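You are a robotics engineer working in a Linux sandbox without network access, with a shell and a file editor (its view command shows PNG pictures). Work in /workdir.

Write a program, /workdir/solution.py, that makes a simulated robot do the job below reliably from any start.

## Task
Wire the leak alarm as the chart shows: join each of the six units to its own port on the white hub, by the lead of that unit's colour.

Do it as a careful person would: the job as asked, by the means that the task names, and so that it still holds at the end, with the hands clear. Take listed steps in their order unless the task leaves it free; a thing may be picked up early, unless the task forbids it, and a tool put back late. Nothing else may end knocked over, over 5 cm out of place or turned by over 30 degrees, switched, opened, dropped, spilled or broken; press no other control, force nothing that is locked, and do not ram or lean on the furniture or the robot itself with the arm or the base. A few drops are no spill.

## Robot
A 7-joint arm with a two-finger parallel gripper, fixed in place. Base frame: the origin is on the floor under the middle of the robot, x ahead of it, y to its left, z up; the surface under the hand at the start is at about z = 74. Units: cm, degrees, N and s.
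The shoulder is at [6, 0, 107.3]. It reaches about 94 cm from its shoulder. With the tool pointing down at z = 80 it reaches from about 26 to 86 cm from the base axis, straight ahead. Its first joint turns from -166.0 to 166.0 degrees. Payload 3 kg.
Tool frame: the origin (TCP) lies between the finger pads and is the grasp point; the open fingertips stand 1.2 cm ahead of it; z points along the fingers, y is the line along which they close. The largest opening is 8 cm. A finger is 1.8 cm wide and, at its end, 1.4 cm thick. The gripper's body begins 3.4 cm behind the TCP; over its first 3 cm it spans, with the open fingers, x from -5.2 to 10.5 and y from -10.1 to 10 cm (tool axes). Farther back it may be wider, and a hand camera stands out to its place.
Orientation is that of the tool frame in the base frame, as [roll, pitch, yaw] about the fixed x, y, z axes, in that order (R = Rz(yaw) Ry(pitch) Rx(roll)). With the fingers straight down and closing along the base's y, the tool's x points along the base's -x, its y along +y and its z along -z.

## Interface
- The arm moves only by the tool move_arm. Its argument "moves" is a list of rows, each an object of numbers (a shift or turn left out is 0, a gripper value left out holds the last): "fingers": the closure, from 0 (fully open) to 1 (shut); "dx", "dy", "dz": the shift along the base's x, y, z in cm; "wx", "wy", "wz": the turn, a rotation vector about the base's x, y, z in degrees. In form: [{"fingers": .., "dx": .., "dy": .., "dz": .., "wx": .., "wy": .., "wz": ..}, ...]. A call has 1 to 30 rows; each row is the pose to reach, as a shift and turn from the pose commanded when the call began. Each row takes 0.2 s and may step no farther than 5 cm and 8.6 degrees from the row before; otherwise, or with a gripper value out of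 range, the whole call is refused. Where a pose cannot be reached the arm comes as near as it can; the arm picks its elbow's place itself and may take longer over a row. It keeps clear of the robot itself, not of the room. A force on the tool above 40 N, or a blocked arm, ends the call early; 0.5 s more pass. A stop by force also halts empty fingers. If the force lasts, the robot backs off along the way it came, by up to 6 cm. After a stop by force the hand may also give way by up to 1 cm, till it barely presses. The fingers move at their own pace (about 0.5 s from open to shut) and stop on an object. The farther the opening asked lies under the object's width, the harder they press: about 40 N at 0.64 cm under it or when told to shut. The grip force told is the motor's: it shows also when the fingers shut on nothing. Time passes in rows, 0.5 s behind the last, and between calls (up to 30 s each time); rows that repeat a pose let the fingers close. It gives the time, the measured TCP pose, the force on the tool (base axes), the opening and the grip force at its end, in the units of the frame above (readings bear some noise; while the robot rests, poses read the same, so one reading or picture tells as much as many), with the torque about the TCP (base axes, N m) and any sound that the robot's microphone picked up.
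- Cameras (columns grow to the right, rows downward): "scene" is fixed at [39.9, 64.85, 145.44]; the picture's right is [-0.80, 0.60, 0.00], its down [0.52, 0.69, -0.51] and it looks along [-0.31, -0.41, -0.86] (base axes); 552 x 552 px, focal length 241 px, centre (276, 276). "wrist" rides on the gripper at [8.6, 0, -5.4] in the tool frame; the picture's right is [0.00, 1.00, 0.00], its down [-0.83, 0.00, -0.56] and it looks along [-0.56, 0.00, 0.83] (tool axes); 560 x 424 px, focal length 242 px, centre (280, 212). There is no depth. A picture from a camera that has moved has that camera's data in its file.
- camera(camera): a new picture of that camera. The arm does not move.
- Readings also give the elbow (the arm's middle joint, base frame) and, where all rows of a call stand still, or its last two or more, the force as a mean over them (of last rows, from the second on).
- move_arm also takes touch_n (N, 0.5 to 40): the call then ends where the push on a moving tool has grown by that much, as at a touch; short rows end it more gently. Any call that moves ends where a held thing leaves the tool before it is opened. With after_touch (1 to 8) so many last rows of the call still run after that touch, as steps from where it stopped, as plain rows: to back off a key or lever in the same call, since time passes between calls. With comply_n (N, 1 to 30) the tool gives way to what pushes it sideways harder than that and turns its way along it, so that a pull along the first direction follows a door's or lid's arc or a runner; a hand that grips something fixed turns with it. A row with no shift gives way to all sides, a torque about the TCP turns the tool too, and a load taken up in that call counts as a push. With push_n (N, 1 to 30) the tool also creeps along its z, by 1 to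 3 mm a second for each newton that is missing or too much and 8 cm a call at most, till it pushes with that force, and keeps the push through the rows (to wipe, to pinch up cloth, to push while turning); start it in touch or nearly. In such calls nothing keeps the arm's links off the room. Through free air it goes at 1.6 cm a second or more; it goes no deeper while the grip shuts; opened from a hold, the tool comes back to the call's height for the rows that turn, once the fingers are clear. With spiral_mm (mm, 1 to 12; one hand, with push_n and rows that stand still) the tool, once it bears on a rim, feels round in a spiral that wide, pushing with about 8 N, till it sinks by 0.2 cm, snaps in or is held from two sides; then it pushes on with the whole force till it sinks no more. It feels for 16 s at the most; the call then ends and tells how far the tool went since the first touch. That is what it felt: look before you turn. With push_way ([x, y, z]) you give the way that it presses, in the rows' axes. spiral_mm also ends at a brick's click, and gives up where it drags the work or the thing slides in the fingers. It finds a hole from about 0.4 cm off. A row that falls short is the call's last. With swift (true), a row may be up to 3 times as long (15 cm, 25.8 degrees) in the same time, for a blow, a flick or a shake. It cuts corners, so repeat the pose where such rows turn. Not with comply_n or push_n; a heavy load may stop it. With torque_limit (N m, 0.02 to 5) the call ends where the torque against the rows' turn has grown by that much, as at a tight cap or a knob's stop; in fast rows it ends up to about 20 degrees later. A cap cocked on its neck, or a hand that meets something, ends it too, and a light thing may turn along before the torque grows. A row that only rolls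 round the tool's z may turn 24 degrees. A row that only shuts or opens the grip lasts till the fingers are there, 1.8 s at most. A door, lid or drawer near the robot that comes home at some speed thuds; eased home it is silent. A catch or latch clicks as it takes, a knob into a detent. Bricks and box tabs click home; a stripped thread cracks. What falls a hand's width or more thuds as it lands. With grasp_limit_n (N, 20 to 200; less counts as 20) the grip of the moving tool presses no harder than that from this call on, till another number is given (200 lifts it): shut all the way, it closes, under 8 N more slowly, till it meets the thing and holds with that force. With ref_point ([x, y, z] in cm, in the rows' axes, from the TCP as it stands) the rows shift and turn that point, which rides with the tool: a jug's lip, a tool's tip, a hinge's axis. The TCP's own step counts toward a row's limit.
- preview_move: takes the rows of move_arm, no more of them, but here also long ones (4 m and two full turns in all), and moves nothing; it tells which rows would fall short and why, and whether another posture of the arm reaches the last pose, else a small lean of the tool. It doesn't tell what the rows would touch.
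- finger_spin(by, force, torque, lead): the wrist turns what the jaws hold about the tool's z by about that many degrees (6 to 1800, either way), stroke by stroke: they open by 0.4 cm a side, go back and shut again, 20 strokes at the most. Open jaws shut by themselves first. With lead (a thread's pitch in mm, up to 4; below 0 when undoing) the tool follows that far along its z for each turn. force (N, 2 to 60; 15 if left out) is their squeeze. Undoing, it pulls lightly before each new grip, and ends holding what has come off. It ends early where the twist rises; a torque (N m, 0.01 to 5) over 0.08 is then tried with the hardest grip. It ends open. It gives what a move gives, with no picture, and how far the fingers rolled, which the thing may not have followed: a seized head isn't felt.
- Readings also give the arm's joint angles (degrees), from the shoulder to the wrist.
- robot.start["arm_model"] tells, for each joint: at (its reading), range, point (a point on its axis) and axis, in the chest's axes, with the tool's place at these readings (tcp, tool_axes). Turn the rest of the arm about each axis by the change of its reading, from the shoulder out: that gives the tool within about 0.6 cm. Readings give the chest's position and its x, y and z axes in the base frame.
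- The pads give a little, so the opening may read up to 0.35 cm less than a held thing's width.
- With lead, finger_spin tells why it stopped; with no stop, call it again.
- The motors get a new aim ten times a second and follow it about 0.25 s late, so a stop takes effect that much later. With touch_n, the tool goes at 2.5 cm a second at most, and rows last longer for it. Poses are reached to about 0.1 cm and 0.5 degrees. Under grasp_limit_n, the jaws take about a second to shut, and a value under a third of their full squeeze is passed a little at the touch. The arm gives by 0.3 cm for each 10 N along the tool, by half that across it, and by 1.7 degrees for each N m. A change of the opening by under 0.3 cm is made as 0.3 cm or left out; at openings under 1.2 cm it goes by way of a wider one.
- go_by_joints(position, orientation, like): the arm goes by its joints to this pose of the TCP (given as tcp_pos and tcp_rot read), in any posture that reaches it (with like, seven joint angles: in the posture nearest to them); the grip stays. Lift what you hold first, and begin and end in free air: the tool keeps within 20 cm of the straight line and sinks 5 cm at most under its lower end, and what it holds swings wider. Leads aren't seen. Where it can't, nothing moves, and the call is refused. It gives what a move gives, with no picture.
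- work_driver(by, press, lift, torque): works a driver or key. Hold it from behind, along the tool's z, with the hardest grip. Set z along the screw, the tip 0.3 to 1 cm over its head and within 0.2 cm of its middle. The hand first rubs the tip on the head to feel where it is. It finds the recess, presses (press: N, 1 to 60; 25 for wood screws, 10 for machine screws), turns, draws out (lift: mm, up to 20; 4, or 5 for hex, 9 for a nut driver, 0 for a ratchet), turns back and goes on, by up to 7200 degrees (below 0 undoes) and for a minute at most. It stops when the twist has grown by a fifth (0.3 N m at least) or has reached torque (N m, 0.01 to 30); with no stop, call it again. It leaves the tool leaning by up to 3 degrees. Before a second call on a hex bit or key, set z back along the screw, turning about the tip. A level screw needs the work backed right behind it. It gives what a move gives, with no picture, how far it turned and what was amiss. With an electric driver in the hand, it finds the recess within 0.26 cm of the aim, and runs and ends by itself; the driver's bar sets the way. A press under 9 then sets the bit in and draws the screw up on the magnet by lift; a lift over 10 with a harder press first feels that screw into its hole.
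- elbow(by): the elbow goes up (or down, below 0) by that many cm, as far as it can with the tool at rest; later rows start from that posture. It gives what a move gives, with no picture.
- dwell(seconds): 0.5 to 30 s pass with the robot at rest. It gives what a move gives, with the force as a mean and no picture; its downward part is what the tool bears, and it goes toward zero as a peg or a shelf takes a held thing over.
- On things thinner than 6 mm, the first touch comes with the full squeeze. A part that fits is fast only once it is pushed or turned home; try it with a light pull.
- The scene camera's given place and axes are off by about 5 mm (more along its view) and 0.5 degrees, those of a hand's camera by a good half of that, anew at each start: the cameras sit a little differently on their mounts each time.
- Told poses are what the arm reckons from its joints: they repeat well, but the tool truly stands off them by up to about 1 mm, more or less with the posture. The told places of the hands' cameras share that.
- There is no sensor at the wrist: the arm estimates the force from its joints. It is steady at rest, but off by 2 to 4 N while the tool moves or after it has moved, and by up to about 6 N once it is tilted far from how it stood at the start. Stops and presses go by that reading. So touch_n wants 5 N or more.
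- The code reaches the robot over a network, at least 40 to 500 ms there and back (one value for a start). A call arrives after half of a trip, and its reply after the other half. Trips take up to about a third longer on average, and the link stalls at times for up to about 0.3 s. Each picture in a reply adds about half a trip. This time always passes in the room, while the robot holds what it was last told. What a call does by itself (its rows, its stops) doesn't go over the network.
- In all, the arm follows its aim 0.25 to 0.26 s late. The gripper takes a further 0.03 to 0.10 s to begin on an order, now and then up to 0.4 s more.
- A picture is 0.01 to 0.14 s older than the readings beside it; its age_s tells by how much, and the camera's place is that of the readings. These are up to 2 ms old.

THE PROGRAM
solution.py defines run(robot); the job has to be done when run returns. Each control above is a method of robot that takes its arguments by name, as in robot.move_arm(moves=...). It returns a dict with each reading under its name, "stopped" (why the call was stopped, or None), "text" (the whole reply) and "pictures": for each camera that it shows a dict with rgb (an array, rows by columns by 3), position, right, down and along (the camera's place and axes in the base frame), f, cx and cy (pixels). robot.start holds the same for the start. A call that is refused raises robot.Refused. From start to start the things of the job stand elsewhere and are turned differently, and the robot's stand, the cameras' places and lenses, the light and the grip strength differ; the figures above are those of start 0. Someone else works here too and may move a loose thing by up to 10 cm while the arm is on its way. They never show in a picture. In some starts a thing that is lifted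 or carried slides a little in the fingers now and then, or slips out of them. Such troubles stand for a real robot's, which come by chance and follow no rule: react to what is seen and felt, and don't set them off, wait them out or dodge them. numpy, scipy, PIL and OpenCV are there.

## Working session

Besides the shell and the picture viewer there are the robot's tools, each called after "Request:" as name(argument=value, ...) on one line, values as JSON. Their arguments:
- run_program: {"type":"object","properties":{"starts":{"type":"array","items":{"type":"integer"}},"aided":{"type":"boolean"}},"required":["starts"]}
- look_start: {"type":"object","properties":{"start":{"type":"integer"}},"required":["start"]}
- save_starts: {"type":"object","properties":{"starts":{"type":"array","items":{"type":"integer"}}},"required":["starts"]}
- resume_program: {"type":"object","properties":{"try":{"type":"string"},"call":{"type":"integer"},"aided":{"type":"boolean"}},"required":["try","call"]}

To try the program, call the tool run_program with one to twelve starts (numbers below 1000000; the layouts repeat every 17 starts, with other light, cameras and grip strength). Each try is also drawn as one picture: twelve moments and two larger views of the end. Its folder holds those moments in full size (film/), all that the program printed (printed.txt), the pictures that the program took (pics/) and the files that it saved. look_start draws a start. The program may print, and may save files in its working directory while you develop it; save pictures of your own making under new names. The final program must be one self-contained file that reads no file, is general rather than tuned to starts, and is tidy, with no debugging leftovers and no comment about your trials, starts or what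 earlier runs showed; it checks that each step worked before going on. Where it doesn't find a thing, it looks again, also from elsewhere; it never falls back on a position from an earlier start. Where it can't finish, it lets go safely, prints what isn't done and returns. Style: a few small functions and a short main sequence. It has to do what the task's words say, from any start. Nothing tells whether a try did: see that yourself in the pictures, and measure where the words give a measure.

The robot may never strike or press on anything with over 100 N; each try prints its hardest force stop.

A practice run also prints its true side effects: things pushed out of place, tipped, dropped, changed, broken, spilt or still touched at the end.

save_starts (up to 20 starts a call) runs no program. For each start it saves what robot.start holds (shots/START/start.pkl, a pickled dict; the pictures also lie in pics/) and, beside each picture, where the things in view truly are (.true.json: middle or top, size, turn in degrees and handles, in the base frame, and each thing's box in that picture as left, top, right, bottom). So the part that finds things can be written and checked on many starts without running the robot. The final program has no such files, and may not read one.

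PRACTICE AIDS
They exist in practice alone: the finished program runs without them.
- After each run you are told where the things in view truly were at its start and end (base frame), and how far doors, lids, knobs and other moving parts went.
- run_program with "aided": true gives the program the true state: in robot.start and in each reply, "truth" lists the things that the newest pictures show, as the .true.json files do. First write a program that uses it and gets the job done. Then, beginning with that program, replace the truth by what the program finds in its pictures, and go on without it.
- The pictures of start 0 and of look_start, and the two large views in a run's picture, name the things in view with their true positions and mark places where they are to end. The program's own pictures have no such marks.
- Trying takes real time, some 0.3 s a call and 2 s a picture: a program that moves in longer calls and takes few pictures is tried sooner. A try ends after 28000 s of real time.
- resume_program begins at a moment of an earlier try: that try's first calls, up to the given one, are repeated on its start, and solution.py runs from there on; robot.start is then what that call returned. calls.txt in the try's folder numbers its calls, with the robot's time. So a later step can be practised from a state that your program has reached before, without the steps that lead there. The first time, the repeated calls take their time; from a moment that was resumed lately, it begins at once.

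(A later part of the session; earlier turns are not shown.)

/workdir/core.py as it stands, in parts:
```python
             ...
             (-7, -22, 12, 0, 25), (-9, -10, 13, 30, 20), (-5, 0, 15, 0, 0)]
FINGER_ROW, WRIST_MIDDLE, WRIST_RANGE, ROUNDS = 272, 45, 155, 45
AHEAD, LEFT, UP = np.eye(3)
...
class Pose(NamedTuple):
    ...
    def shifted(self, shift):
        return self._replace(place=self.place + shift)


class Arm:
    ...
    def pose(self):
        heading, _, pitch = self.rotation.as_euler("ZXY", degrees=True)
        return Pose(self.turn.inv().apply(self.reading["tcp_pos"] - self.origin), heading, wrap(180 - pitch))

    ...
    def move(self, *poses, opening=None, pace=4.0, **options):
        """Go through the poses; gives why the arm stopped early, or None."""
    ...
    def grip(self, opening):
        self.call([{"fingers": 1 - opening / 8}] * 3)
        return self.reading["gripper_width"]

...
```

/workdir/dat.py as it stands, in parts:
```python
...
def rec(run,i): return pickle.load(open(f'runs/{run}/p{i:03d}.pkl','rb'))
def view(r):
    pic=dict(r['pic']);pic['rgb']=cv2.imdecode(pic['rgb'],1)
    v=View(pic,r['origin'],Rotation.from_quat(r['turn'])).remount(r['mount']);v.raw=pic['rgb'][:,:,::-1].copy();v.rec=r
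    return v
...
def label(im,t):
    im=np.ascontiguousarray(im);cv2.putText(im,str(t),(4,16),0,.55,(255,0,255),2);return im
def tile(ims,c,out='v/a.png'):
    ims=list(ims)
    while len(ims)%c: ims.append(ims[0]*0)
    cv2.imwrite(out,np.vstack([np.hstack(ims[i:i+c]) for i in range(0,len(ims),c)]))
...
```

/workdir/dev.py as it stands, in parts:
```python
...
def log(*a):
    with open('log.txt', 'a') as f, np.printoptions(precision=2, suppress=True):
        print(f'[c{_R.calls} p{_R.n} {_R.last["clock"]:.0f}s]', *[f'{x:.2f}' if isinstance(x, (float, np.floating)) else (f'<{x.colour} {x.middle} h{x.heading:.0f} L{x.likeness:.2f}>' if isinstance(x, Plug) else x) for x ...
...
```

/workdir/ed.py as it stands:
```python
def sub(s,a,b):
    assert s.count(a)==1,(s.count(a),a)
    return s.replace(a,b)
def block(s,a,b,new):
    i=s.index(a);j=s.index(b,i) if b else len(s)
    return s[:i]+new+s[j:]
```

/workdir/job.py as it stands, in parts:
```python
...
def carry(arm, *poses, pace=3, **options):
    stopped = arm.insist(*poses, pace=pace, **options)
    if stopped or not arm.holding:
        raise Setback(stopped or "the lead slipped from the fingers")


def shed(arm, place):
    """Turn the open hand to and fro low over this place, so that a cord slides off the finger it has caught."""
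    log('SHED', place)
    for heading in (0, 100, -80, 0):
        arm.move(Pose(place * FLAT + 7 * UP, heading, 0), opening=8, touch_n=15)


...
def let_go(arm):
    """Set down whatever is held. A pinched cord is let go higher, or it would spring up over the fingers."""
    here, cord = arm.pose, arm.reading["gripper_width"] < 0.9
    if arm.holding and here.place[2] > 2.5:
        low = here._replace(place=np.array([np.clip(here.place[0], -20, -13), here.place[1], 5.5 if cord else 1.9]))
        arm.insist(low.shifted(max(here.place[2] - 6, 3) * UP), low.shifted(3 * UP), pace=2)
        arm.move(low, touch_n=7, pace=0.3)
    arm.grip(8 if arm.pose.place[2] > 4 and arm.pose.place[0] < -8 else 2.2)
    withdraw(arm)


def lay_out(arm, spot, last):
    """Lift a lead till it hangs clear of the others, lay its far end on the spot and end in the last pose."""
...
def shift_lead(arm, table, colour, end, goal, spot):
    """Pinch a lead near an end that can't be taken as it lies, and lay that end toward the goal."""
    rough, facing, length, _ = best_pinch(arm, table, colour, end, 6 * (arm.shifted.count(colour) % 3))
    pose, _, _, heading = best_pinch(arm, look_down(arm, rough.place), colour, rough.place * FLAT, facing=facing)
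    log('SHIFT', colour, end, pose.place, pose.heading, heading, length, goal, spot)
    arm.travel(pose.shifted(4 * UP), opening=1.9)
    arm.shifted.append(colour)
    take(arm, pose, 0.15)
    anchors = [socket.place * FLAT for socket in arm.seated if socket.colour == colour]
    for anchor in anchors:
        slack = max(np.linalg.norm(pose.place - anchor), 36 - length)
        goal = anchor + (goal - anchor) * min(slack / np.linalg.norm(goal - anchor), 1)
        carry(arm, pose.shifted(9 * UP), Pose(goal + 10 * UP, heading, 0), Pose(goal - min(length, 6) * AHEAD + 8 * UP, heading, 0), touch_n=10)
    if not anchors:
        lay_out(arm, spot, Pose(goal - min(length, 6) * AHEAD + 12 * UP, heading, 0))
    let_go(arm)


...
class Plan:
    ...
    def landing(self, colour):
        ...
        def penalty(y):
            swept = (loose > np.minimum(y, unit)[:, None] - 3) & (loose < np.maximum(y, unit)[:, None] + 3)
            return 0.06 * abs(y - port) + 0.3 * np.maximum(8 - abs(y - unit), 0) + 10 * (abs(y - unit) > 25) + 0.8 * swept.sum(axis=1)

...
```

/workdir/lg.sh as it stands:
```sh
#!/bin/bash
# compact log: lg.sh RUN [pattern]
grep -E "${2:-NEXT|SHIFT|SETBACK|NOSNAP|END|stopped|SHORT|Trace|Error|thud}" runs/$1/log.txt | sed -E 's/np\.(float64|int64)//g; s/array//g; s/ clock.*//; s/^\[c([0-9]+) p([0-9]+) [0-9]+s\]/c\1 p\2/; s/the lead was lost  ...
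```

View /workdir/v/a.png

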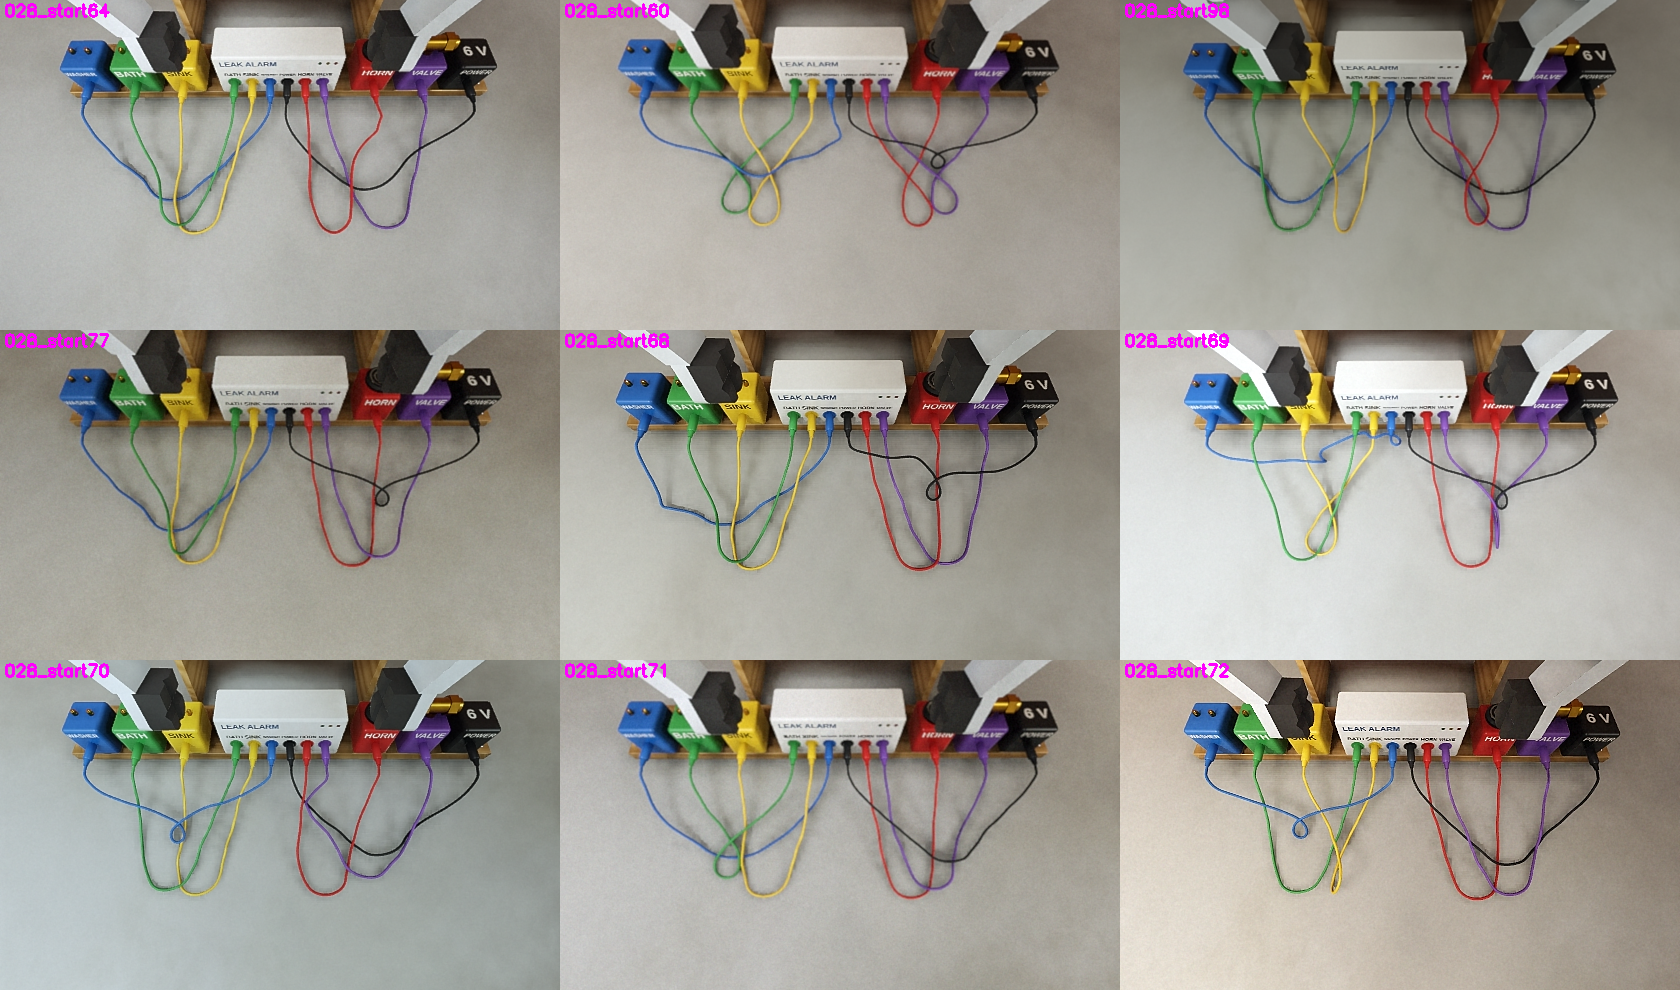

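```bash
cd /workdir && ./lg.sh 028_start70 'SHIFT|SHED|thud|take' 150 | grep -B2 -A2 SHIFT; grep -E "^\[c(34[0-9]|35[0-9]) " runs/028_start71/log.txt | grep -v untwist | cut -c1-170; echo; ./lg.sh 028_start68 'NEXT|SHIFT|SETBACK' 130 | sed -n '6,26p'; python - <<'EOF'
from dat import *
ims=[]
for run,idx in (('028_start70',(58,59,60,61)),('026_start66',(62,63,64,65)),('026_start81',(17,18,19,20))):
    for i in idx:
        ims.append(label(cv2.resize(view(rec(run,i)).raw[::-1,::-1],None,fx=0.62,fy=0.62,interpolation=cv2.INTER_AREA),run[-2:]+':'+str(i)))
tile(ims,4)
EOF
```

```text
c212 p49 take -0.0 1.0 39.0
c239 p54 take -0.0 1.0 39.0
c264 p59 SHIFT purple [-5.5 13.8] [-16.2 7.6 1.2] 30 0 6 [-16.1 53.4 0. ] [-16.1 48.1 0. ]
c268 p59 take 0.0 0.2 38.8
c284 p60 . insist heard: thud
[c342 p74 856s] take 0.01 1.08 40.30
[c350 p75 893s] pre unit 1.00 [-2.23 14.98  5.81] <yellow [ 0.28 -0.01  0.04] h-0 L8.00>
[c351 p75 894s] touch [-1.65 -0.04  0.02]
[c352 p75 912s]   . push_home the tool went since the first touch: [-0.15, 0.68, 0.08]
[c352 p75 912s] push 12 5 [-3.52 15.52  5.86] [-6.22 -0.28 -1.2 ] 1.08 False
[c353 p75 914s] push 15 [-3.5  15.45  5.87] [-13.36   3.9   -1.  ] 1.08 False
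[c354 p76 914s] NOSNAP <yellow [-2.66 15.44  4.99] h3 L24.00>

c165 p38 NEXT red unit <[-7.7 -1.9] h-20 L1.1> [-12. -14.9] [-16.1 -3.3 ]
c195 p44 NEXT red port <[-16.9 -4.5] h20 L1.1> [-12. -4.2] [-17.2 7.2]
c220 p50 NEXT blue unit <[-9.8 12.] h90 L1.1> [-12. 30.0] [-16.1 5.1 ]
c226 p52 SHIFT blue [-10.1 13.4] [-10.7 13.2 1.2] -45 0 0 [-13. 39.7 0. ] [-16.1 29.2 0. ]
c229 p52 SETBACK the fingers did not close on the lead [-10.6 13.2 1.7 ] [0.4, 0.9, 0.3]
c240 p55 NEXT black unit <[-15.1 47.1] h-20 L1.1> [-12. -30.0] [-16.1 -27.4]
c271 p61 NEXT black port <[-14.3 -26.4] h90 L1.1> [-12. -1.4] [-16.1 -27.4]
c277 p63 SHIFT black [-14.0 -24.9] [-14.0 -26.5 1.2] 90 0 1 [-16.1 -27.4 0. ] [-16.1 -27.4 0. ]
c295 p66 NEXT black port <[-15.4 -26.8] h40 L1.0> [-12. -1.4] [-16.1 -27.4]
c301 p68 SHIFT black [-14.3 -26.1] [-21.1 -27.8 1.2] -15 0 6 [-16.1 -27.4 0. ] [-16.1 -27.4 0. ]
c319 p71 NEXT black port <[-10.7 -26.2] h30 L1.1> [-12. -1.4] [-16.1 -27.4]
c325 p73 SHIFT black [ -9.6 -25.5] [-21.0 -26.7 1.2] 0 0 11 [-16.1 -27.4 0. ] [-16.1 -27.4 0. ]
c343 p76 NEXT black port <[-10. -25.9] h30 L1.0> [-12. -1.4] [-16.1 -27.4]
c349 p78 SHIFT black [ -8.9 -25.4] [-10.7 -26.5 1.2] 30 0 1 [-16.1 -27.4 0. ] [-16.1 -27.4 0. ]
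c367 p81 NEXT black port <[-15.7 -26.8] h40 L1.0> [-12. -1.4] [-16.1 -27.4]
c373 p83 SHIFT black [-14.6 -26.0] [-21.7 -30.5 1.2] 15 0 8 [-16.1 -27.4 0. ] [-16.1 -27.4 0. ]
c391 p86 NEXT black port <[-11.6 -24.4] h20 L1.1> [-12. -1.4] [-16.1 -27.4]
c417 p92 NEXT blue unit <[-9.8 12.] h90 L1.1> [-12. 30.0] [-16.1 5.1 ]
c423 p94 SHIFT blue [-10.0 13.2] [-10.6 13.1 1.2] -45 0 0 [-13. -40.0 0. ] [-16.1 -28.5 0. ]
c426 p94 SETBACK the fingers did not close on the lead [-10.5 13.2 1.6] [0.7, 1.0, 0.5]
c437 p97 NEXT blue unit <[-10. 11.8] h100 L1.1> [-12. 30.0] [-16.1 5.1 ]
```

View /workdir/v/a.png

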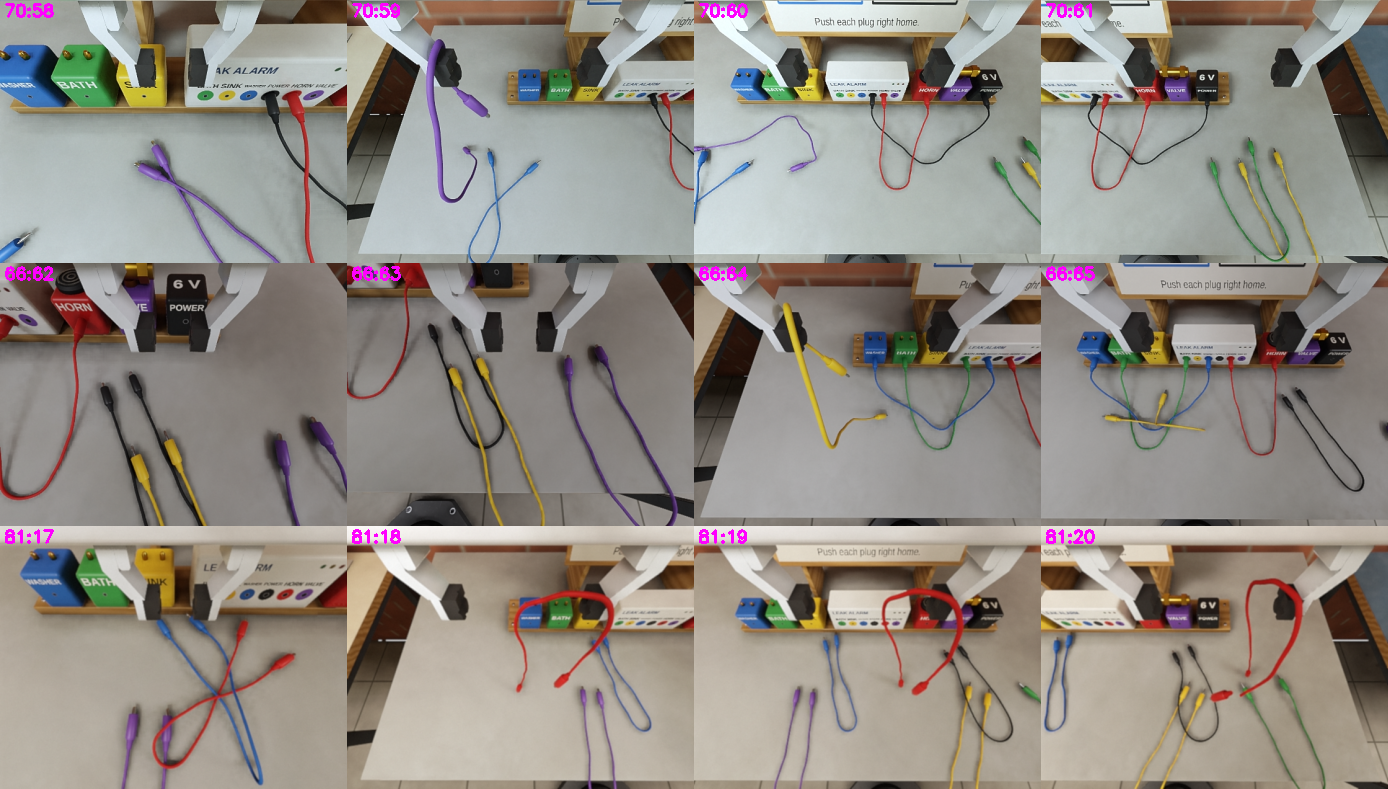

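```bash
cd /workdir && grep -E " top " runs/028_start68/log.txt | sed -n '8,17p' | cut -c1-120; cat > p10.py <<'EOF'
from ed import *
s=open('job.py').read()
s=sub(s,'''    """Set down whatever is held. A pinched cord is let go higher, or it would spring up over the fingers."""''',
'''    """Set down whatever is held. A pinched cord springs up round the fingers, so it is let go higher and shed."""''')
s=sub(s,'''        arm.move(low, touch_n=7, pace=0.3)
''','''        arm.move(low, touch_n=7, pace=0.3)
        if cord:
            arm.grip(8)
            shed(arm, low.place)
''')
s=sub(s,'''            return 0.06 * abs(y - port) + 0.3 * np.maximum(8 - abs(y - unit), 0) + 10 * (abs(y - unit) > 25) + 0.8 * swept.sum(axis=1)''',
'''            by_own_cord = (0.3 + 0.5 * self.arm.shifted.count(colour)) * np.maximum(8 - abs(y - unit), 0)
            return 0.06 * abs(y - port) + by_own_cord + 10 * (abs(y - unit) > 25) + 0.8 * swept.sum(axis=1)''')
s=sub(s,'''        carry(arm, pose.shifted(9 * UP), Pose(goal + 10 * UP, heading, 0), Pose(goal - min(length, 6) * AHEAD + 8 * UP, heading, 0), touch_n=10)
    if not anchors:
        lay_out(arm, spot, Pose(goal - min(length, 6) * AHEAD + 12 * UP, heading, 0))
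''','''        carry(arm, pose.shifted(9 * UP), Pose(goal + 10 * UP, heading, 0), Pose(goal + back + 8 * UP, heading, 0), touch_n=10)
    if not anchors:
        lay_out(arm, spot, Pose(goal + back + 12 * UP, heading, 0))
''')
s=sub(s,'''    anchors = [socket.place''','''    back = -min(length, 6) * AHEAD
    anchors = [socket.place''')
open('job.py','w').write(s)
s=open('core.py').read()
s=sub(s,"272, 45, 155, 45","272, 45, 155, 60")
open('core.py','w').write(s)
EOF
python p10.py && cat core.py job.py dev.py > solution.py && python -c "import solution" && cp core.py core_v10.py && cp job.py job_v10.py
```

```text
[c223 p51 588s] top <blue [-10.    11.95   0.6 ] h94 L1.14> 0.77 False
[c243 p56 634s] top <black [-15.33  47.15   0.6 ] h-9 L1.20> 0.00 True
[c274 p62 727s] top <black [-14.12 -26.36   0.6 ] h87 L1.14> 0.45 False
[c298 p67 785s] top <black [-15.56 -26.98   0.6 ] h36 L1.04> 0.80 True
[c322 p72 842s] top <black [-10.92 -26.32   0.6 ] h30 L1.05> 0.42 True
[c346 p77 898s] top <black [-10.23 -26.12   0.6 ] h27 L1.02> 0.27 True
[c370 p82 955s] top <black [-15.73 -26.92   0.6 ] h39 L1.02> 0.17 True
[c394 p87 1011s] top <black [-11.76 -24.48   0.6 ] h23 L1.07> 0.03 True
[c420 p93 1071s] top <blue [-9.9  11.81  0.6 ] h96 L1.12> 0.77 False
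[c440 p98 1116s] top <blue [-9.92 11.75  0.6 ] h97 L1.13> 0.72 False
```

Request:
run_program(starts=[70,66,81,52,57,68], aided=false)

```text
start 70: the program ran to its end; ended at 1457 s after 535 calls; force stops 0; side effects: none; picture: runs/029_start70/film.png
truly, at the start (base frame, cm): blue lead middle [23.2, 38.5, 74.4]; blue plug middle [33.8, 46.4, 74.7], turned -63.0 degrees; blue plug middle [36.0, 42.4, 74.6], turned -61.0 degrees; green lead middle [10.4, 55.3, 74.2]; green plug middle [20.0, 64.4, 74.6], turned -56.0 degrees; green plug middle [22.5, 60.8, 74.6], turned -56.0 degrees; yellow lead middle [56.8, 7.1, 74.2]; yellow plug middle [56.2, 20.4, 74.6], turned -7.0 degrees; yellow plug middle [60.5, 19.8, 74.6], turned -7.0 degrees; red lead middle [40.5, 26.3, 74.2]; red plug middle [47.3, 36.1, 74.6], turned -26.0 degrees; red plug middle [51.2, 34.2, 74.6], turned -26.0 degrees; purple lead middle [26.8, 39.3, 74.3]; purple plug middle [26.7, 52.3, 74.6], turned -11.0 degrees; purple plug middle [31.1, 51.7, 74.6], turned -9.0 degrees; black lead middle [38.2, 18.6, 74.2]
truly, at the end (base frame, cm): blue lead middle [29.2, 51.4, 77.1]; blue plug middle [24.9, 67.3, 78.8], turned -44.0 degrees; blue plug middle [45.1, 47.1, 78.7], turned -44.0 degrees; green lead middle [27.6, 48.0, 76.4]; green plug middle [41.2, 51.1, 78.8], turned 135.0 degrees; green plug middle [30.2, 62.0, 78.8], turned -45.0 degrees; yellow lead middle [29.8, 45.3, 75.6]; yellow plug middle [35.5, 56.7, 78.8], turned -45.0 degrees; yellow plug middle [43.1, 49.1, 78.8], turned -47.0 degrees; red lead middle [45.5, 30.7, 75.8]; red plug middle [56.6, 35.4, 78.8], turned -45.0 degrees; red plug middle [48.9, 43.1, 78.8], turned -48.0 degrees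; purple lead middle [48.8, 31.1, 77.6]; purple plug middle [61.9, 30.1, 78.8], turned 135.0 degrees; purple plug middle [50.9, 41.0, 78.9], turned -46.0 degrees; black lead middle [50.3, 27.5, 75.6]

start 66: the program ran to its end; ended at 1213 s after 481 calls; force stops 0; side effects: none; picture: runs/029_start66/film.png
truly, at the start (base frame, cm): blue lead middle [37.4, 30.8, 74.3]; blue plug middle [43.7, 42.6, 74.6], turned -36.0 degrees; blue plug middle [47.1, 39.7, 74.6], turned -39.0 degrees; green lead middle [13.6, 42.7, 74.1]; green plug middle [21.6, 53.2, 74.6], turned -47.0 degrees; green plug middle [24.6, 50.0, 74.6], turned -47.0 degrees; yellow lead middle [58.8, -0.3, 74.2]; yellow plug middle [61.2, 12.7, 74.6], turned -17.0 degrees; yellow plug middle [65.3, 11.2, 74.6], turned -21.0 degrees; red lead middle [43.5, 25.9, 74.2]; red plug middle [54.0, 33.6, 74.6], turned -64.0 degrees; red plug middle [56.0, 29.6, 74.6], turned -64.0 degrees; purple lead middle [28.7, 36.8, 74.2]; purple plug middle [32.9, 49.1, 74.6], turned -29.0 degrees; purple plug middle [36.8, 47.0, 74.6], turned -29.0 degrees; black lead middle [61.6, 10.3, 74.2]
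truly, at the end (base frame, cm): blue lead middle [38.1, 46.6, 76.1]; blue plug middle [35.5, 63.8, 78.8], turned -45.0 degrees; blue plug middle [55.7, 43.6, 78.8], turned -47.0 degrees; green lead middle [37.4, 44.9, 75.7]; green plug middle [40.8, 58.5, 78.8], turned -45.0 degrees; green plug middle [51.8, 47.6, 78.8], turned -46.0 degrees; yellow lead middle [40.7, 41.0, 76.0]; yellow plug middle [46.1, 53.2, 78.8], turned -45.0 degrees; yellow plug middle [53.8, 45.6, 78.8], turned -45.0 degrees; red lead middle [55.3, 26.5, 75.8]; red plug middle [59.6, 39.4, 78.8], turned -42.0 degrees; red plug middle [67.2, 31.8, 78.8], turned -45.0 degrees; purple lead middle [58.3, 24.3, 76.0]; purple plug middle [72.5, 26.5, 78.8], turned -45.0 degrees; purple plug middle [61.5, 37.5, 78.7], turned 133.0 degrees; black lead middle [60.6, 24.0, 76.7]

start 81: the program ran to its end; ended at 1371 s after 524 calls; force stops 0; side effects: none; picture: runs/029_start81/film.png
truly, at the start (base frame, cm): blue lead middle [29.7, 52.2, 75.3]; blue plug middle [31.6, 65.7, 74.6], turned 164.0 degrees; blue plug middle [36.2, 62.3, 74.6], turned -7.0 degrees; green lead middle [2.3, 54.1, 74.1]; green plug middle [10.4, 64.6, 74.6], turned -47.0 degrees; green plug middle [13.4, 61.3, 74.6], turned -46.0 degrees; yellow lead middle [37.5, 21.7, 74.2]; yellow plug middle [48.7, 28.7, 74.6], turned -67.0 degrees; yellow plug middle [50.4, 24.6, 74.6], turned -67.0 degrees; red lead middle [28.1, 52.1, 74.8]; red plug middle [40.5, 56.0, 74.6], turned 110.0 degrees; red plug middle [40.1, 48.4, 74.6], turned 76.0 degrees; purple lead middle [10.5, 47.1, 74.1]; purple plug middle [18.5, 57.3, 74.6], turned -47.0 degrees; purple plug middle [21.5, 54.1, 74.6],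 turned -47.0 degrees; black lead middle [49.4, 25.2, 74.4]
truly, at the end (base frame, cm): blue lead middle [24.0, 60.8, 75.8]; blue plug middle [21.4, 78.0, 78.8], turned -45.0 degrees; blue plug middle [41.6, 57.7, 78.8], turned -44.0 degrees; green lead middle [23.3, 58.7, 76.0]; green plug middle [26.7, 72.7, 78.8], turned -45.0 degrees; green plug middle [37.6, 61.7, 78.8], turned -46.0 degrees; yellow lead middle [27.5, 55.5, 76.0]; yellow plug middle [39.6, 59.6, 78.8], turned -44.0 degrees; yellow plug middle [32.0, 67.3, 78.8], turned -45.0 degrees; red lead middle [40.0, 41.9, 76.8]; red plug middle [45.4, 53.6, 78.8], turned -45.0 degrees; red plug middle [53.0, 46.0, 78.8], turned -45.0 degrees; purple lead middle [44.8, 37.3, 75.7]; purple plug middle [47.4, 51.6, 78.8], turned -43.0 degrees; purple plug middle [58.3, 40.6, 78.8], turned -45.0 degrees; black lead middle [46.1, 39.4, 76.8]

start 52: the program ran to its end; ended at 1562 s after 601 calls; force stops 0; side effects: none; picture: runs/029_start52/film.png
truly, at the start (base frame, cm): blue lead middle [34.0, 42.8, 74.2]; blue plug middle [41.7, 53.7, 74.6], turned -45.0 degrees; blue plug middle [44.8, 50.6, 74.6], turned -45.0 degrees; green lead middle [12.1, 55.0, 74.4]; green plug middle [12.7, 68.3, 74.6], turned -16.0 degrees; green plug middle [16.8, 67.3, 74.6], turned -11.0 degrees; yellow lead middle [56.6, 12.6, 74.2]; yellow plug middle [57.3, 25.9, 74.6], turned -13.0 degrees; yellow plug middle [61.6, 24.9, 74.6], turned -13.0 degrees; red lead middle [39.8, 28.7, 74.2]; red plug middle [45.2, 40.6, 74.6], turned -34.0 degrees; red plug middle [48.9, 38.1, 74.6], turned -34.0 degrees; purple lead middle [13.1, 53.5, 74.4]; purple plug middle [23.6, 60.5, 74.6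], turned -72.0 degrees; purple plug middle [26.2, 56.5, 74.6], turned -69.0 degrees; black lead middle [48.7, 24.3, 74.2]
truly, at the end (base frame, cm): blue lead middle [28.2, 57.3, 76.2]; blue plug middle [45.2, 54.1, 78.8], turned 137.0 degrees; blue plug middle [24.9, 74.4, 78.8], turned 135.0 degrees; green lead middle [28.0, 56.5, 76.0]; green plug middle [30.2, 69.1, 78.8], turned 135.0 degrees; green plug middle [41.2, 58.2, 78.8], turned 134.0 degrees; yellow lead middle [31.3, 51.9, 76.0]; yellow plug middle [43.2, 56.2, 78.8], turned -48.0 degrees; yellow plug middle [35.5, 63.8, 78.8], turned -45.0 degrees; red lead middle [44.9, 38.0, 75.7]; red plug middle [56.6, 42.4, 78.8], turned -45.0 degrees; red plug middle [49.0, 50.0, 78.8], turned -42.0 degrees; purple lead middle [49.4, 36.7, 76.5]; purple plug middle [50.9, 48.0, 78.7], turned -45.0 degrees; purple plug middle [61.9, 37.1, 78.8], turned -45.0 degrees; black lead middle [51.2, 36.1, 76.9]

start 57: the program ran to its end; ended at 1468 s after 566 calls; force stops 0; side effects: none; picture: runs/029_start57/film.png
truly, at the start (base frame, cm): blue lead middle [25.8, 51.7, 74.3]; blue plug middle [37.5, 57.8, 74.6], turned -68.0 degrees; blue plug middle [39.1, 53.6, 74.6], turned -73.0 degrees; green lead middle [22.1, 61.2, 74.3]; green plug middle [22.9, 74.5, 74.6], turned -14.0 degrees; green plug middle [27.1, 73.3, 74.6], turned -13.0 degrees; yellow lead middle [55.5, 14.8, 74.2]; yellow plug middle [58.2, 27.8, 74.6], turned -21.0 degrees; yellow plug middle [62.3, 26.2, 74.6], turned -21.0 degrees; red lead middle [40.9, 39.0, 74.2]; red plug middle [43.9, 51.6, 74.6], turned -23.0 degrees; red plug middle [48.0, 49.9, 74.6], turned -23.0 degrees; purple lead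 middle [17.0, 56.7, 74.4]; purple plug middle [29.0, 61.6, 74.7], turned -70.0 degrees; purple plug middle [30.1, 57.2, 74.6], turned -76.0 degrees; black lead middle [50.9, 27.2, 74.2]
truly, at the end (base frame, cm): blue lead middle [31.3, 60.9, 76.7]; blue plug middle [28.5, 78.0, 78.8], turned 135.0 degrees; blue plug middle [48.7, 57.7, 78.8], turned -45.0 degrees; green lead middle [35.0, 59.5, 77.5]; green plug middle [33.8, 72.7, 78.8], turned 135.0 degrees; green plug middle [44.7, 61.7, 78.8], turned 136.0 degrees; yellow lead middle [34.3, 54.7, 75.7]; yellow plug middle [39.1, 67.3, 78.8], turned -45.0 degrees; yellow plug middle [46.7, 59.7, 78.8], turned -46.0 degrees; red lead middle [49.0, 41.1, 75.7]; red plug middle [60.0, 45.9, 78.8], turned -46.0 degrees; red plug middle [52.5, 53.5, 78.8], turned -41.0 degrees; purple lead middle [51.3, 38.2, 76.1]; purple plug middle [65.4, 40.7, 78.8], turned -45.0 degrees; purple plug middle [54.5, 51.6, 78.8], turned 135.0 degrees; black lead middle [54.1, 39.5, 76.9]

start 68: the program ran to its end; ended at 1470 s after 536 calls; force stops 0; side effects: none; picture: runs/029_start68/film.png
truly, at the start (base frame, cm): blue lead middle [33.4, 37.2, 74.5]; blue plug middle [38.7, 49.3, 74.6], turned -37.0 degrees; blue plug middle [42.4, 47.0, 74.6], turned -39.0 degrees; green lead middle [17.6, 42.3, 74.2]; green plug middle [26.4, 52.2, 74.6], turned -47.0 degrees; green plug middle [29.0, 48.9, 74.6], turned -45.0 degrees; yellow lead middle [60.7, 6.9, 74.2]; yellow plug middle [62.9, 20.0, 74.6], turned -19.0 degrees; yellow plug middle [67.1, 18.5, 74.6], turned -19.0 degrees; red lead middle [37.6, 36.5, 74.3]; red plug middle [48.3, 44.1, 74.6], turned -60.0 degrees; red plug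 middle [49.8, 40.1, 74.6], turned -61.0 degrees; purple lead middle [23.9, 50.3, 74.2]; purple plug middle [30.8, 60.8, 74.6], turned -49.0 degrees; purple plug middle [34.6, 58.3, 74.6], turned -42.0 degrees; black lead middle [44.9, 23.6, 74.2]
truly, at the end (base frame, cm): blue lead middle [36.1, 51.5, 76.8]; blue plug middle [32.0, 67.3, 78.8], turned -45.0 degrees; blue plug middle [52.2, 47.1, 78.8], turned -45.0 degrees; green lead middle [33.9, 48.5, 75.7]; green plug middle [37.3, 62.0, 78.8], turned -45.0 degrees; green plug middle [48.2, 51.1, 78.8], turned -46.0 degrees; yellow lead middle [38.9, 44.1, 75.9]; yellow plug middle [50.2, 49.1, 78.8], turned -46.0 degrees; yellow plug middle [42.6, 56.7, 78.8], turned -45.0 degrees; red lead middle [53.6, 29.4, 76.0]; red plug middle [56.1, 42.9, 78.8], turned -42.0 degrees; red plug middle [63.7, 35.4, 78.8], turned 134.0 degrees; purple lead middle [55.5, 26.8, 75.7]; purple plug middle [58.0, 41.0, 78.8], turned -44.0 degrees; purple plug middle [69.0, 30.0, 78.8], turned -45.0 degrees; black lead middle [57.2, 27.8, 76.4]
```

```bash
cd /workdir; for s in 70 66 81 52 57 68; do echo == $s; ./lg.sh 029_start$s 'SHIFT|SHED|SETBACK|NOSNAP|END|stopped|SHORT|thud|REPRESS|REFUSED' 75; done
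```

```text
== 70
c267 p59 SHIFT purple [-5.5 13.7] [-15.8 7.7 1.2] 30 0 7 [-13. 36.6 0. ] [-
c280 p59 SHED [-19.0 36.5 5.5 ]
c532 p113 END 12 16
== 66
c480 p106 END 12 15
== 81
c114 p28 SHIFT red [-1.7 0.3] [-12.1 0.7 1.2] -60 0 8 [-16.1 -43.2 0. ] [-2
c127 p28 SHED [-20. -43.3 5.5]
c305 p65 NOSNAP
c523 p113 END 12 16
== 52
c189 p41 SHED [-14. -22.1 -0. ]
c219 p48 NOSNAP
c268 p59 SHIFT green [-9.1 30.5] [-12.6 30.3 1.2] 90 0 5 [-16.1 26.1 0. ] [
c328 p70 SHIFT green [-17.8 9.4] [-17.3 10.6 1.2] 75 180 1 [-16.1 11.4 0. ]
c378 p81 SHIFT blue [-2.6 3.3] [-17.5 3.6 1.2] 0 0 12 [-16.1 35.5 0. ] [-16
c391 p81 SHED [-20. 35.5 5.5 ]
c403 p82 . insist heard: thud
c406 p84 SHED [-16.1 -23.2 0. ]
c600 p126 END 12 19
== 57
c186 p43 NOSNAP
c373 p83 SHIFT green [-7.7 31.8] [-12.3 7.9 1.2] 0 0 20 [-16.1 -36.9 0. ] [
c386 p83 SHED [-20. -37.0 5.5 ]
c401 p86 SHED [-16.1 -1.2 0. ]
c421 p91 SHIFT green [-18.7 16.0] [-18.5 14.4 1.2] 90 0 1 [-16.1 -36.9 0. ]
c565 p121 END 12 18
== 68
c114 p28 SHIFT red [-3.9 2.0] [-13.1 14.1 1.2] -60 0 16 [-20.3 43.9 0. ] [-
c118 p28 SETBACK the fingers did not close on the lead [-13.2 14.0 1.2] [1.
c276 p62 SHIFT red [-3.8 2.1] [-13.6 16. 1.2] -75 0 19 [-16.1 43.9 0. ] [-2
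c289 p62 SHED [-20. 43.9 5.5 ]
c299 p62 . insist heard: thud
c535 p116 END 12 17
```

```bash
cd /workdir && for s in 81 52 57; do echo == $s; grep -B9 NOSNAP runs/029_start$s/log.txt | grep -vE "untwist|NEXT" | cut -c1-130; done; python - <<'EOF'
from dat import *
ims=[]
for run,idx in (('029_start52',(80,81,82,83)),('029_start57',(82,83,84,85)),('029_start68',(61,62,63,64))):
    for i in idx:
        ims.append(label(cv2.resize(view(rec(run,i)).raw[::-1,::-1],None,fx=0.62,fy=0.62,interpolation=cv2.INTER_AREA),run[-2:]+':'+str(i)))
tile(ims,4)
EOF
```

```text
== 81
[c298 p64 786s] pre port 1.00 [-2.25 -1.4   5.87]
[c299 p64 788s] touch [-0.68 -0.11 -0.05]
[c300 p64 805s]   . push_home the tool went since the first touch: [0.33, 0.06, 0.28]
[c300 p64 805s] push 12 5 [-2.6  -1.68  6.12] [ -8.2    3.55 -12.5 ] 1.09 False
[c301 p64 807s] push 15 [-2.59 -1.67  6.13] [-14.56   1.44  -9.3 ] 1.09 False
[c302 p64 809s] push 30 [-2.46 -1.65  6.15] [-28.35   0.97  -4.5 ] 1.09 False
[c303 p64 811s] push 30 3 [-2.06 -1.65  6.19] [-25.38   1.82  -3.5 ] 1.09 False
[c304 p64 818s]   . push_home the tool went since the first touch: [-0.04, 0.12, -0.4]
[c304 p64 818s] push 30 3 [-2.03 -1.54  5.81] [-0.64  0.21 -2.5 ] 1.09 False
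[c305 p65 818s] NOSNAP
== 52
[c212 p47 564s] pre port 1.00 [-2.25 -7.    5.78]
[c213 p47 566s] touch [-0.74 -0.05  0.01]
[c214 p47 583s]   . push_home the tool went since the first touch: [0.24, 0.04, -0.04]
[c214 p47 583s] push 12 5 [-2.79 -7.22  5.76] [-9.95  8.01  9.  ] 1.11 False
[c215 p47 585s] push 15 [-2.79 -7.21  5.7 ] [-15.75   7.46   9.4 ] 1.11 False
[c216 p47 587s] push 30 [-2.68 -7.17  5.49] [-30.82   6.15   9.2 ] 1.11 False
[c217 p47 589s] push 30 3 [-2.66 -7.14  5.51] [-29.2    0.56   2.9 ] 1.11 False
[c218 p47 606s]   . push_home the tool went since the first touch: [-0.05, 0.08, 0.23]
[c218 p47 606s] push 30 3 [-2.63 -7.05  5.74] [-8.43 -5.   -0.6 ] 1.11 False
[c219 p48 606s] NOSNAP
== 57
[c179 p42 449s] pre port 1.00 [-2.22 -7.    5.85]
[c180 p42 452s] touch [-0.66 -0.    0.01]
[c181 p42 469s]   . push_home the tool went since the first touch: [0.33, 0.24, 0.46]
[c181 p42 469s] push 12 5 [-2.43 -7.09  6.33] [-6.15  8.41 -6.3 ] 1.12 False
[c182 p42 471s] push 15 [-2.42 -7.1   6.34] [-15.42   9.05   0.5 ] 1.12 False
[c183 p42 473s] push 30 [-1.71 -7.05  6.32] [-20.79   8.62   2.9 ] 1.12 False
[c184 p42 474s] push 30 3 [-1.28 -7.05  6.3 ] [-28.36   5.01   2.4 ] 1.12 False
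[c185 p42 491s]   . push_home the tool went since the first touch: [-0.24, 0.09, -0.19]
[c185 p42 491s] push 30 3 [-1.37 -6.81  6.12] [-11.38   1.48   1.2 ] 1.08 False
[c186 p43 491s] NOSNAP
```

View /workdir/v/a.png

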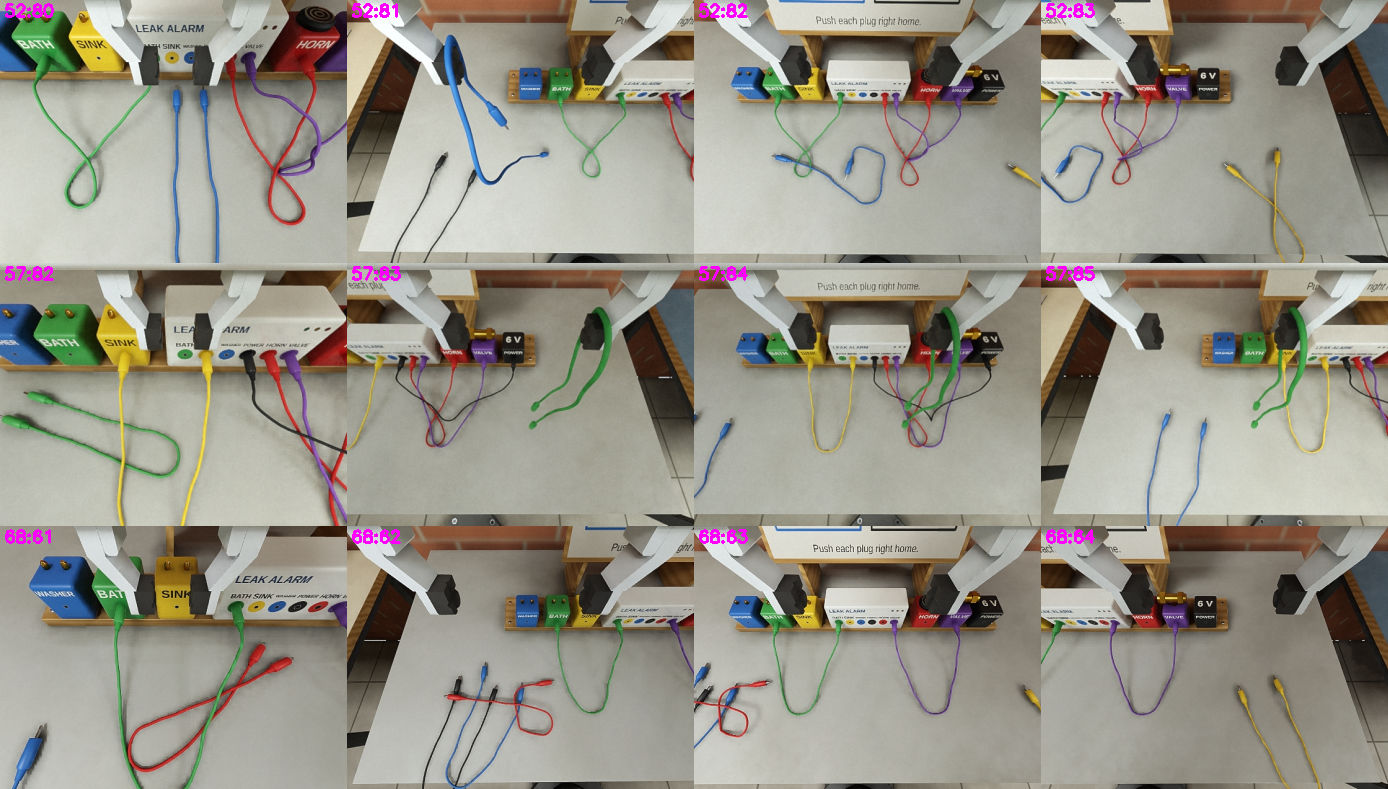

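```bash
cd /workdir && cat > st2.py <<'EOF'
import re,glob,sys,numpy as np
ins=[]
for f in sorted(g for p in sys.argv[1:] for g in glob.glob(f'runs/{p}_*/log.txt')):
    cur=None;col=None
    for l in open(f):
        m=re.search(r'NEXT (\w+)',l)
        if m: col=m[1];cur=None
        if ' gap ' in l: cur=None
        m=re.search(r'\] pre (\w+) .*?\](?: <\w+ \[(.*?)\] h(\S+) L(\S+)>)?',l)
        if m: cur=dict(run=f[5:-8],col=col,name=m[1],truth=m[2],h=m[3],L=m[4],steps=[],ok=False);ins.append(cur)
        if cur is None: continue
        m=re.search(r'\] touch \[(.*?)\]',l)
        if m: cur['touch']=np.array(m[1].split(),float)
        m=re.search(r'\] push (\d+) ?(\d*) \[(.*?)\] \[(.*?)\] \S+ (\w+)',l)
        if m: cur['steps'].append((m[1]+'/'+m[2],np.array(m[3].split(),float),np.array(m[4].split(),float)));cur['ok']=m[5]=='True'
for kind,cols in (('barrel',('red','purple','black')),('jack',('blue','green','yellow'))):
    S=[i for i in ins if i['col'] in cols and 'touch' in i]
    t=np.array([i['touch'][0] for i in S]);print(kind,len(S),'fails',sum(not i['ok'] for i in S))
    print(' '.join(f'{k/20:.2f}:{v}' for k,v in zip(*np.unique(np.round(t*20),return_counts=True))))
    for i in sorted(S,key=lambda i:i['touch'][0]):
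        if (i['steps'] and i['steps'][0][0]=='12/5') or not i['ok'] or len(i['steps'])>3:
            F=i['steps'][0][2] if i['steps'] else np.zeros(3)
            print(i['run'],i['col'][:3],i['name'],i['touch'][0],'truth',re.sub(' +',' ',i['truth'] or ''),i['h'],i['L'],'n',len(i['steps']),'side',round(np.hypot(*F[1:])),i['ok'])
EOF
python st2.py 024 025 026 028 029
```

```text
barrel 246 fails 3
-1.15:1 -1.00:1 -0.95:1 -0.90:2 -0.85:8 -0.80:4 -0.75:5 -0.70:13 -0.65:15 -0.60:28 -0.55:39 -0.50:46 -0.45:30 -0.40:21 -0.35:15 -0.30:13 -0.25:1 -0.20:2 -0.15:1
026_start81 red unit -1.16 truth  0. -0.04 0.03 -156 7.00 n 5 side 3 True
025_start63 pur unit -0.98 truth -0.11 -0.03 0.01 1 6.00 n 3 side 2 True
028_start60 pur unit -0.95 truth  0.18 -0.03 0.05 0 -2.00 n 3 side 1 True
025_start52 pur port -0.9 truth -0.06 -0.13 -0.17 -0 0.00 n 5 side 7 True
029_start52 pur port -0.89 truth  None None n 4 side 3 True
029_start52 bla port -0.87 truth  None None n 3 side 14 True
029_start68 bla port -0.87 truth  None None n 3 side 6 True
029_start70 bla unit -0.86 truth  None None n 3 side 1 True
028_start69 pur port -0.85 truth -0.04 -0.03 0.05 -1 0.00 n 3 side 2 True
028_start70 bla port -0.85 truth  None None n 3 side 1 True
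025_start58 pur unit -0.84 truth -0.22 -0.05 -0.02 -0 0.00 n 1 side 1 True
025_start61 bla port -0.84 truth  0.09 -0.06 -0.01 1 0.00 n 4 side 3 True
029_start70 red port -0.83 truth  None None n 3 side 2 True
024_start14 red unit -0.81 truth -0.15 -0.01 -0.07 0 0.00 n 3 side 9 True
029_start70 red unit -0.81 truth  None None n 3 side 2 True
029_start70 bla port -0.8 truth  None None n 3 side 1 True
028_start69 bla port -0.78 truth  None None n 2 side 3 True
025_start55 bla port -0.76 truth  0.04 0.01 -0.02 1 0.00 n 3 side 8 True
025_start61 pur port -0.75 truth -0.09 0.04 -0.07 -0 2.00 n 4 side 11 True
029_start81 bla port -0.75 truth  None None n 3 side 1 True
029_start52 pur port -0.74 truth  None None n 5 side 12 False
028_start69 bla unit -0.73 truth  None None n 3 side 3 True
025_start61 red port -0.71 truth -0.09 0.01 -0.07 -0 -1.00 n 3 side 10 True
026_start67 pur unit -0.71 truth  0. -0.03 -0.1  -179 5.00 n 1 side 1 True
024_start14 bla port -0.7 truth -0.11 0.04 -0.02 0 0.00 n 3 side 3 True
024_start28 bla port -0.7 truth  None None n 5 side 4 True
025_start52 red port -0.7 truth  0.02 -0.05 -0.1  -0 0.00 n 1 side 2 True
028_start70 pur port -0.7 truth  0.02 -0.02 -0.12 1 1.00 n 5 side 14 True
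024_start15 pur port -0.69 truth  0.02 -0.09 0.06 176 2.00 n 2 side 4 True
024_start26 red port -0.69 truth  0. 0.01 -0.02 1 0.00 n 3 side 8 True
025_start58 pur port -0.69 truth  0.02 -0.06 0.1  1 -4.00 n 3 side 0 True
028_start64 red port -0.69 truth  0.04 -0.05 -0.02 0 0.00 n 3 side 3 True
029_start81 pur unit -0.69 truth  None None n 1 side 3 True
026_start81 bla port -0.68 truth  None None n 3 side 3 True
029_start81 bla port -0.68 truth  None None n 5 side 13 False
025_start63 red port -0.67 truth -0.03 -0.03 0.04 0 0.00 n 3 side 1 True
028_start69 red port -0.67 truth -0.05 0.06 -0.03 0 0.00 n 3 side 4 True
028_start71 pur unit -0.67 truth  0.07 -0.01 0.05 -0 0.00 n 3 side 0 True
025_start58 red unit -0.66 truth -0.06 -0.06 -0.05 1 -1.00 n 3 side 8 True
029_start52 pur unit -0.66 truth  None None n 3 side 2 True
029_start57 pur port -0.66 truth  None None n 5 side 11 False
026_start81 pur port -0.65 truth -0.15 -0.03 -0.02 -0 -1.00 n 4 side 11 True
jack 240 fails 3
-1.65:1 -1.55:1 -1.45:2 -1.40:2 -1.35:2 -1.30:3 -1.25:2 -1.10:5 -1.05:4 -0.90:5 -0.85:6 -0.80:19 -0.75:19 -0.70:22 -0.65:10 -0.60:16 -0.55:13 -0.50:32 -0.45:24 -0.40:23 -0.35:9 -0.30:8 -0.25:5 -0.20:2 -0.15:3 -0.00:1 0.05:1
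028_start71 yel unit -1.65 truth  0.28 -0.01 0.04 -0 8.00 n 2 side 1 False
024_start14 blu port -1.57 truth  0.17 0.06 -0.06 0 5.00 n 5 side 2 True
029_start52 blu unit -1.44 truth  None None n 3 side 3 True
029_start70 blu unit -1.43 truth  None None n 5 side 1 True
026_start81 yel unit -1.39 truth -0.06 -0.06 -0.17 -0 -4.00 n 3 side 2 True
029_start68 blu port -1.39 truth  None None n 2 side 3 True
026_start81 blu unit -1.36 truth -0.06 0.03 -0.1  -0 0.00 n 1 side 1 True
026_start62 yel unit -1.34 truth -0.16 0.04 -0.17 -0 -5.00 n 3 side 1 True
026_start81 blu port -1.31 truth  0.27 -0.02 -0.12 168 12.00 n 5 side 3 True
029_start81 gre unit -1.31 truth  None None n 3 side 11 True
024_start15 yel unit -1.28 truth  0.01 -0.18 -0.11 0 1.00 n 2 side 2 True
028_start98 blu unit -1.26 truth -0.08 0.04 0.06 1 0.00 n 3 side 2 True
028_start60 blu unit -1.24 truth 0.06 0.01 0.06 0 0.00 n 3 side 2 True
026_start62 blu unit -0.76 truth -0.3 -0.02 -0.14 1 3.00 n 4 side 6 True
026_start65 yel unit -0.01 truth -0.13 0.04 -0.07 0 0.00 n 0 side 0 False
025_start51 gre unit 0.06 truth 0.01 0.04 0.03 0 0.00 n 0 side 0 False
```

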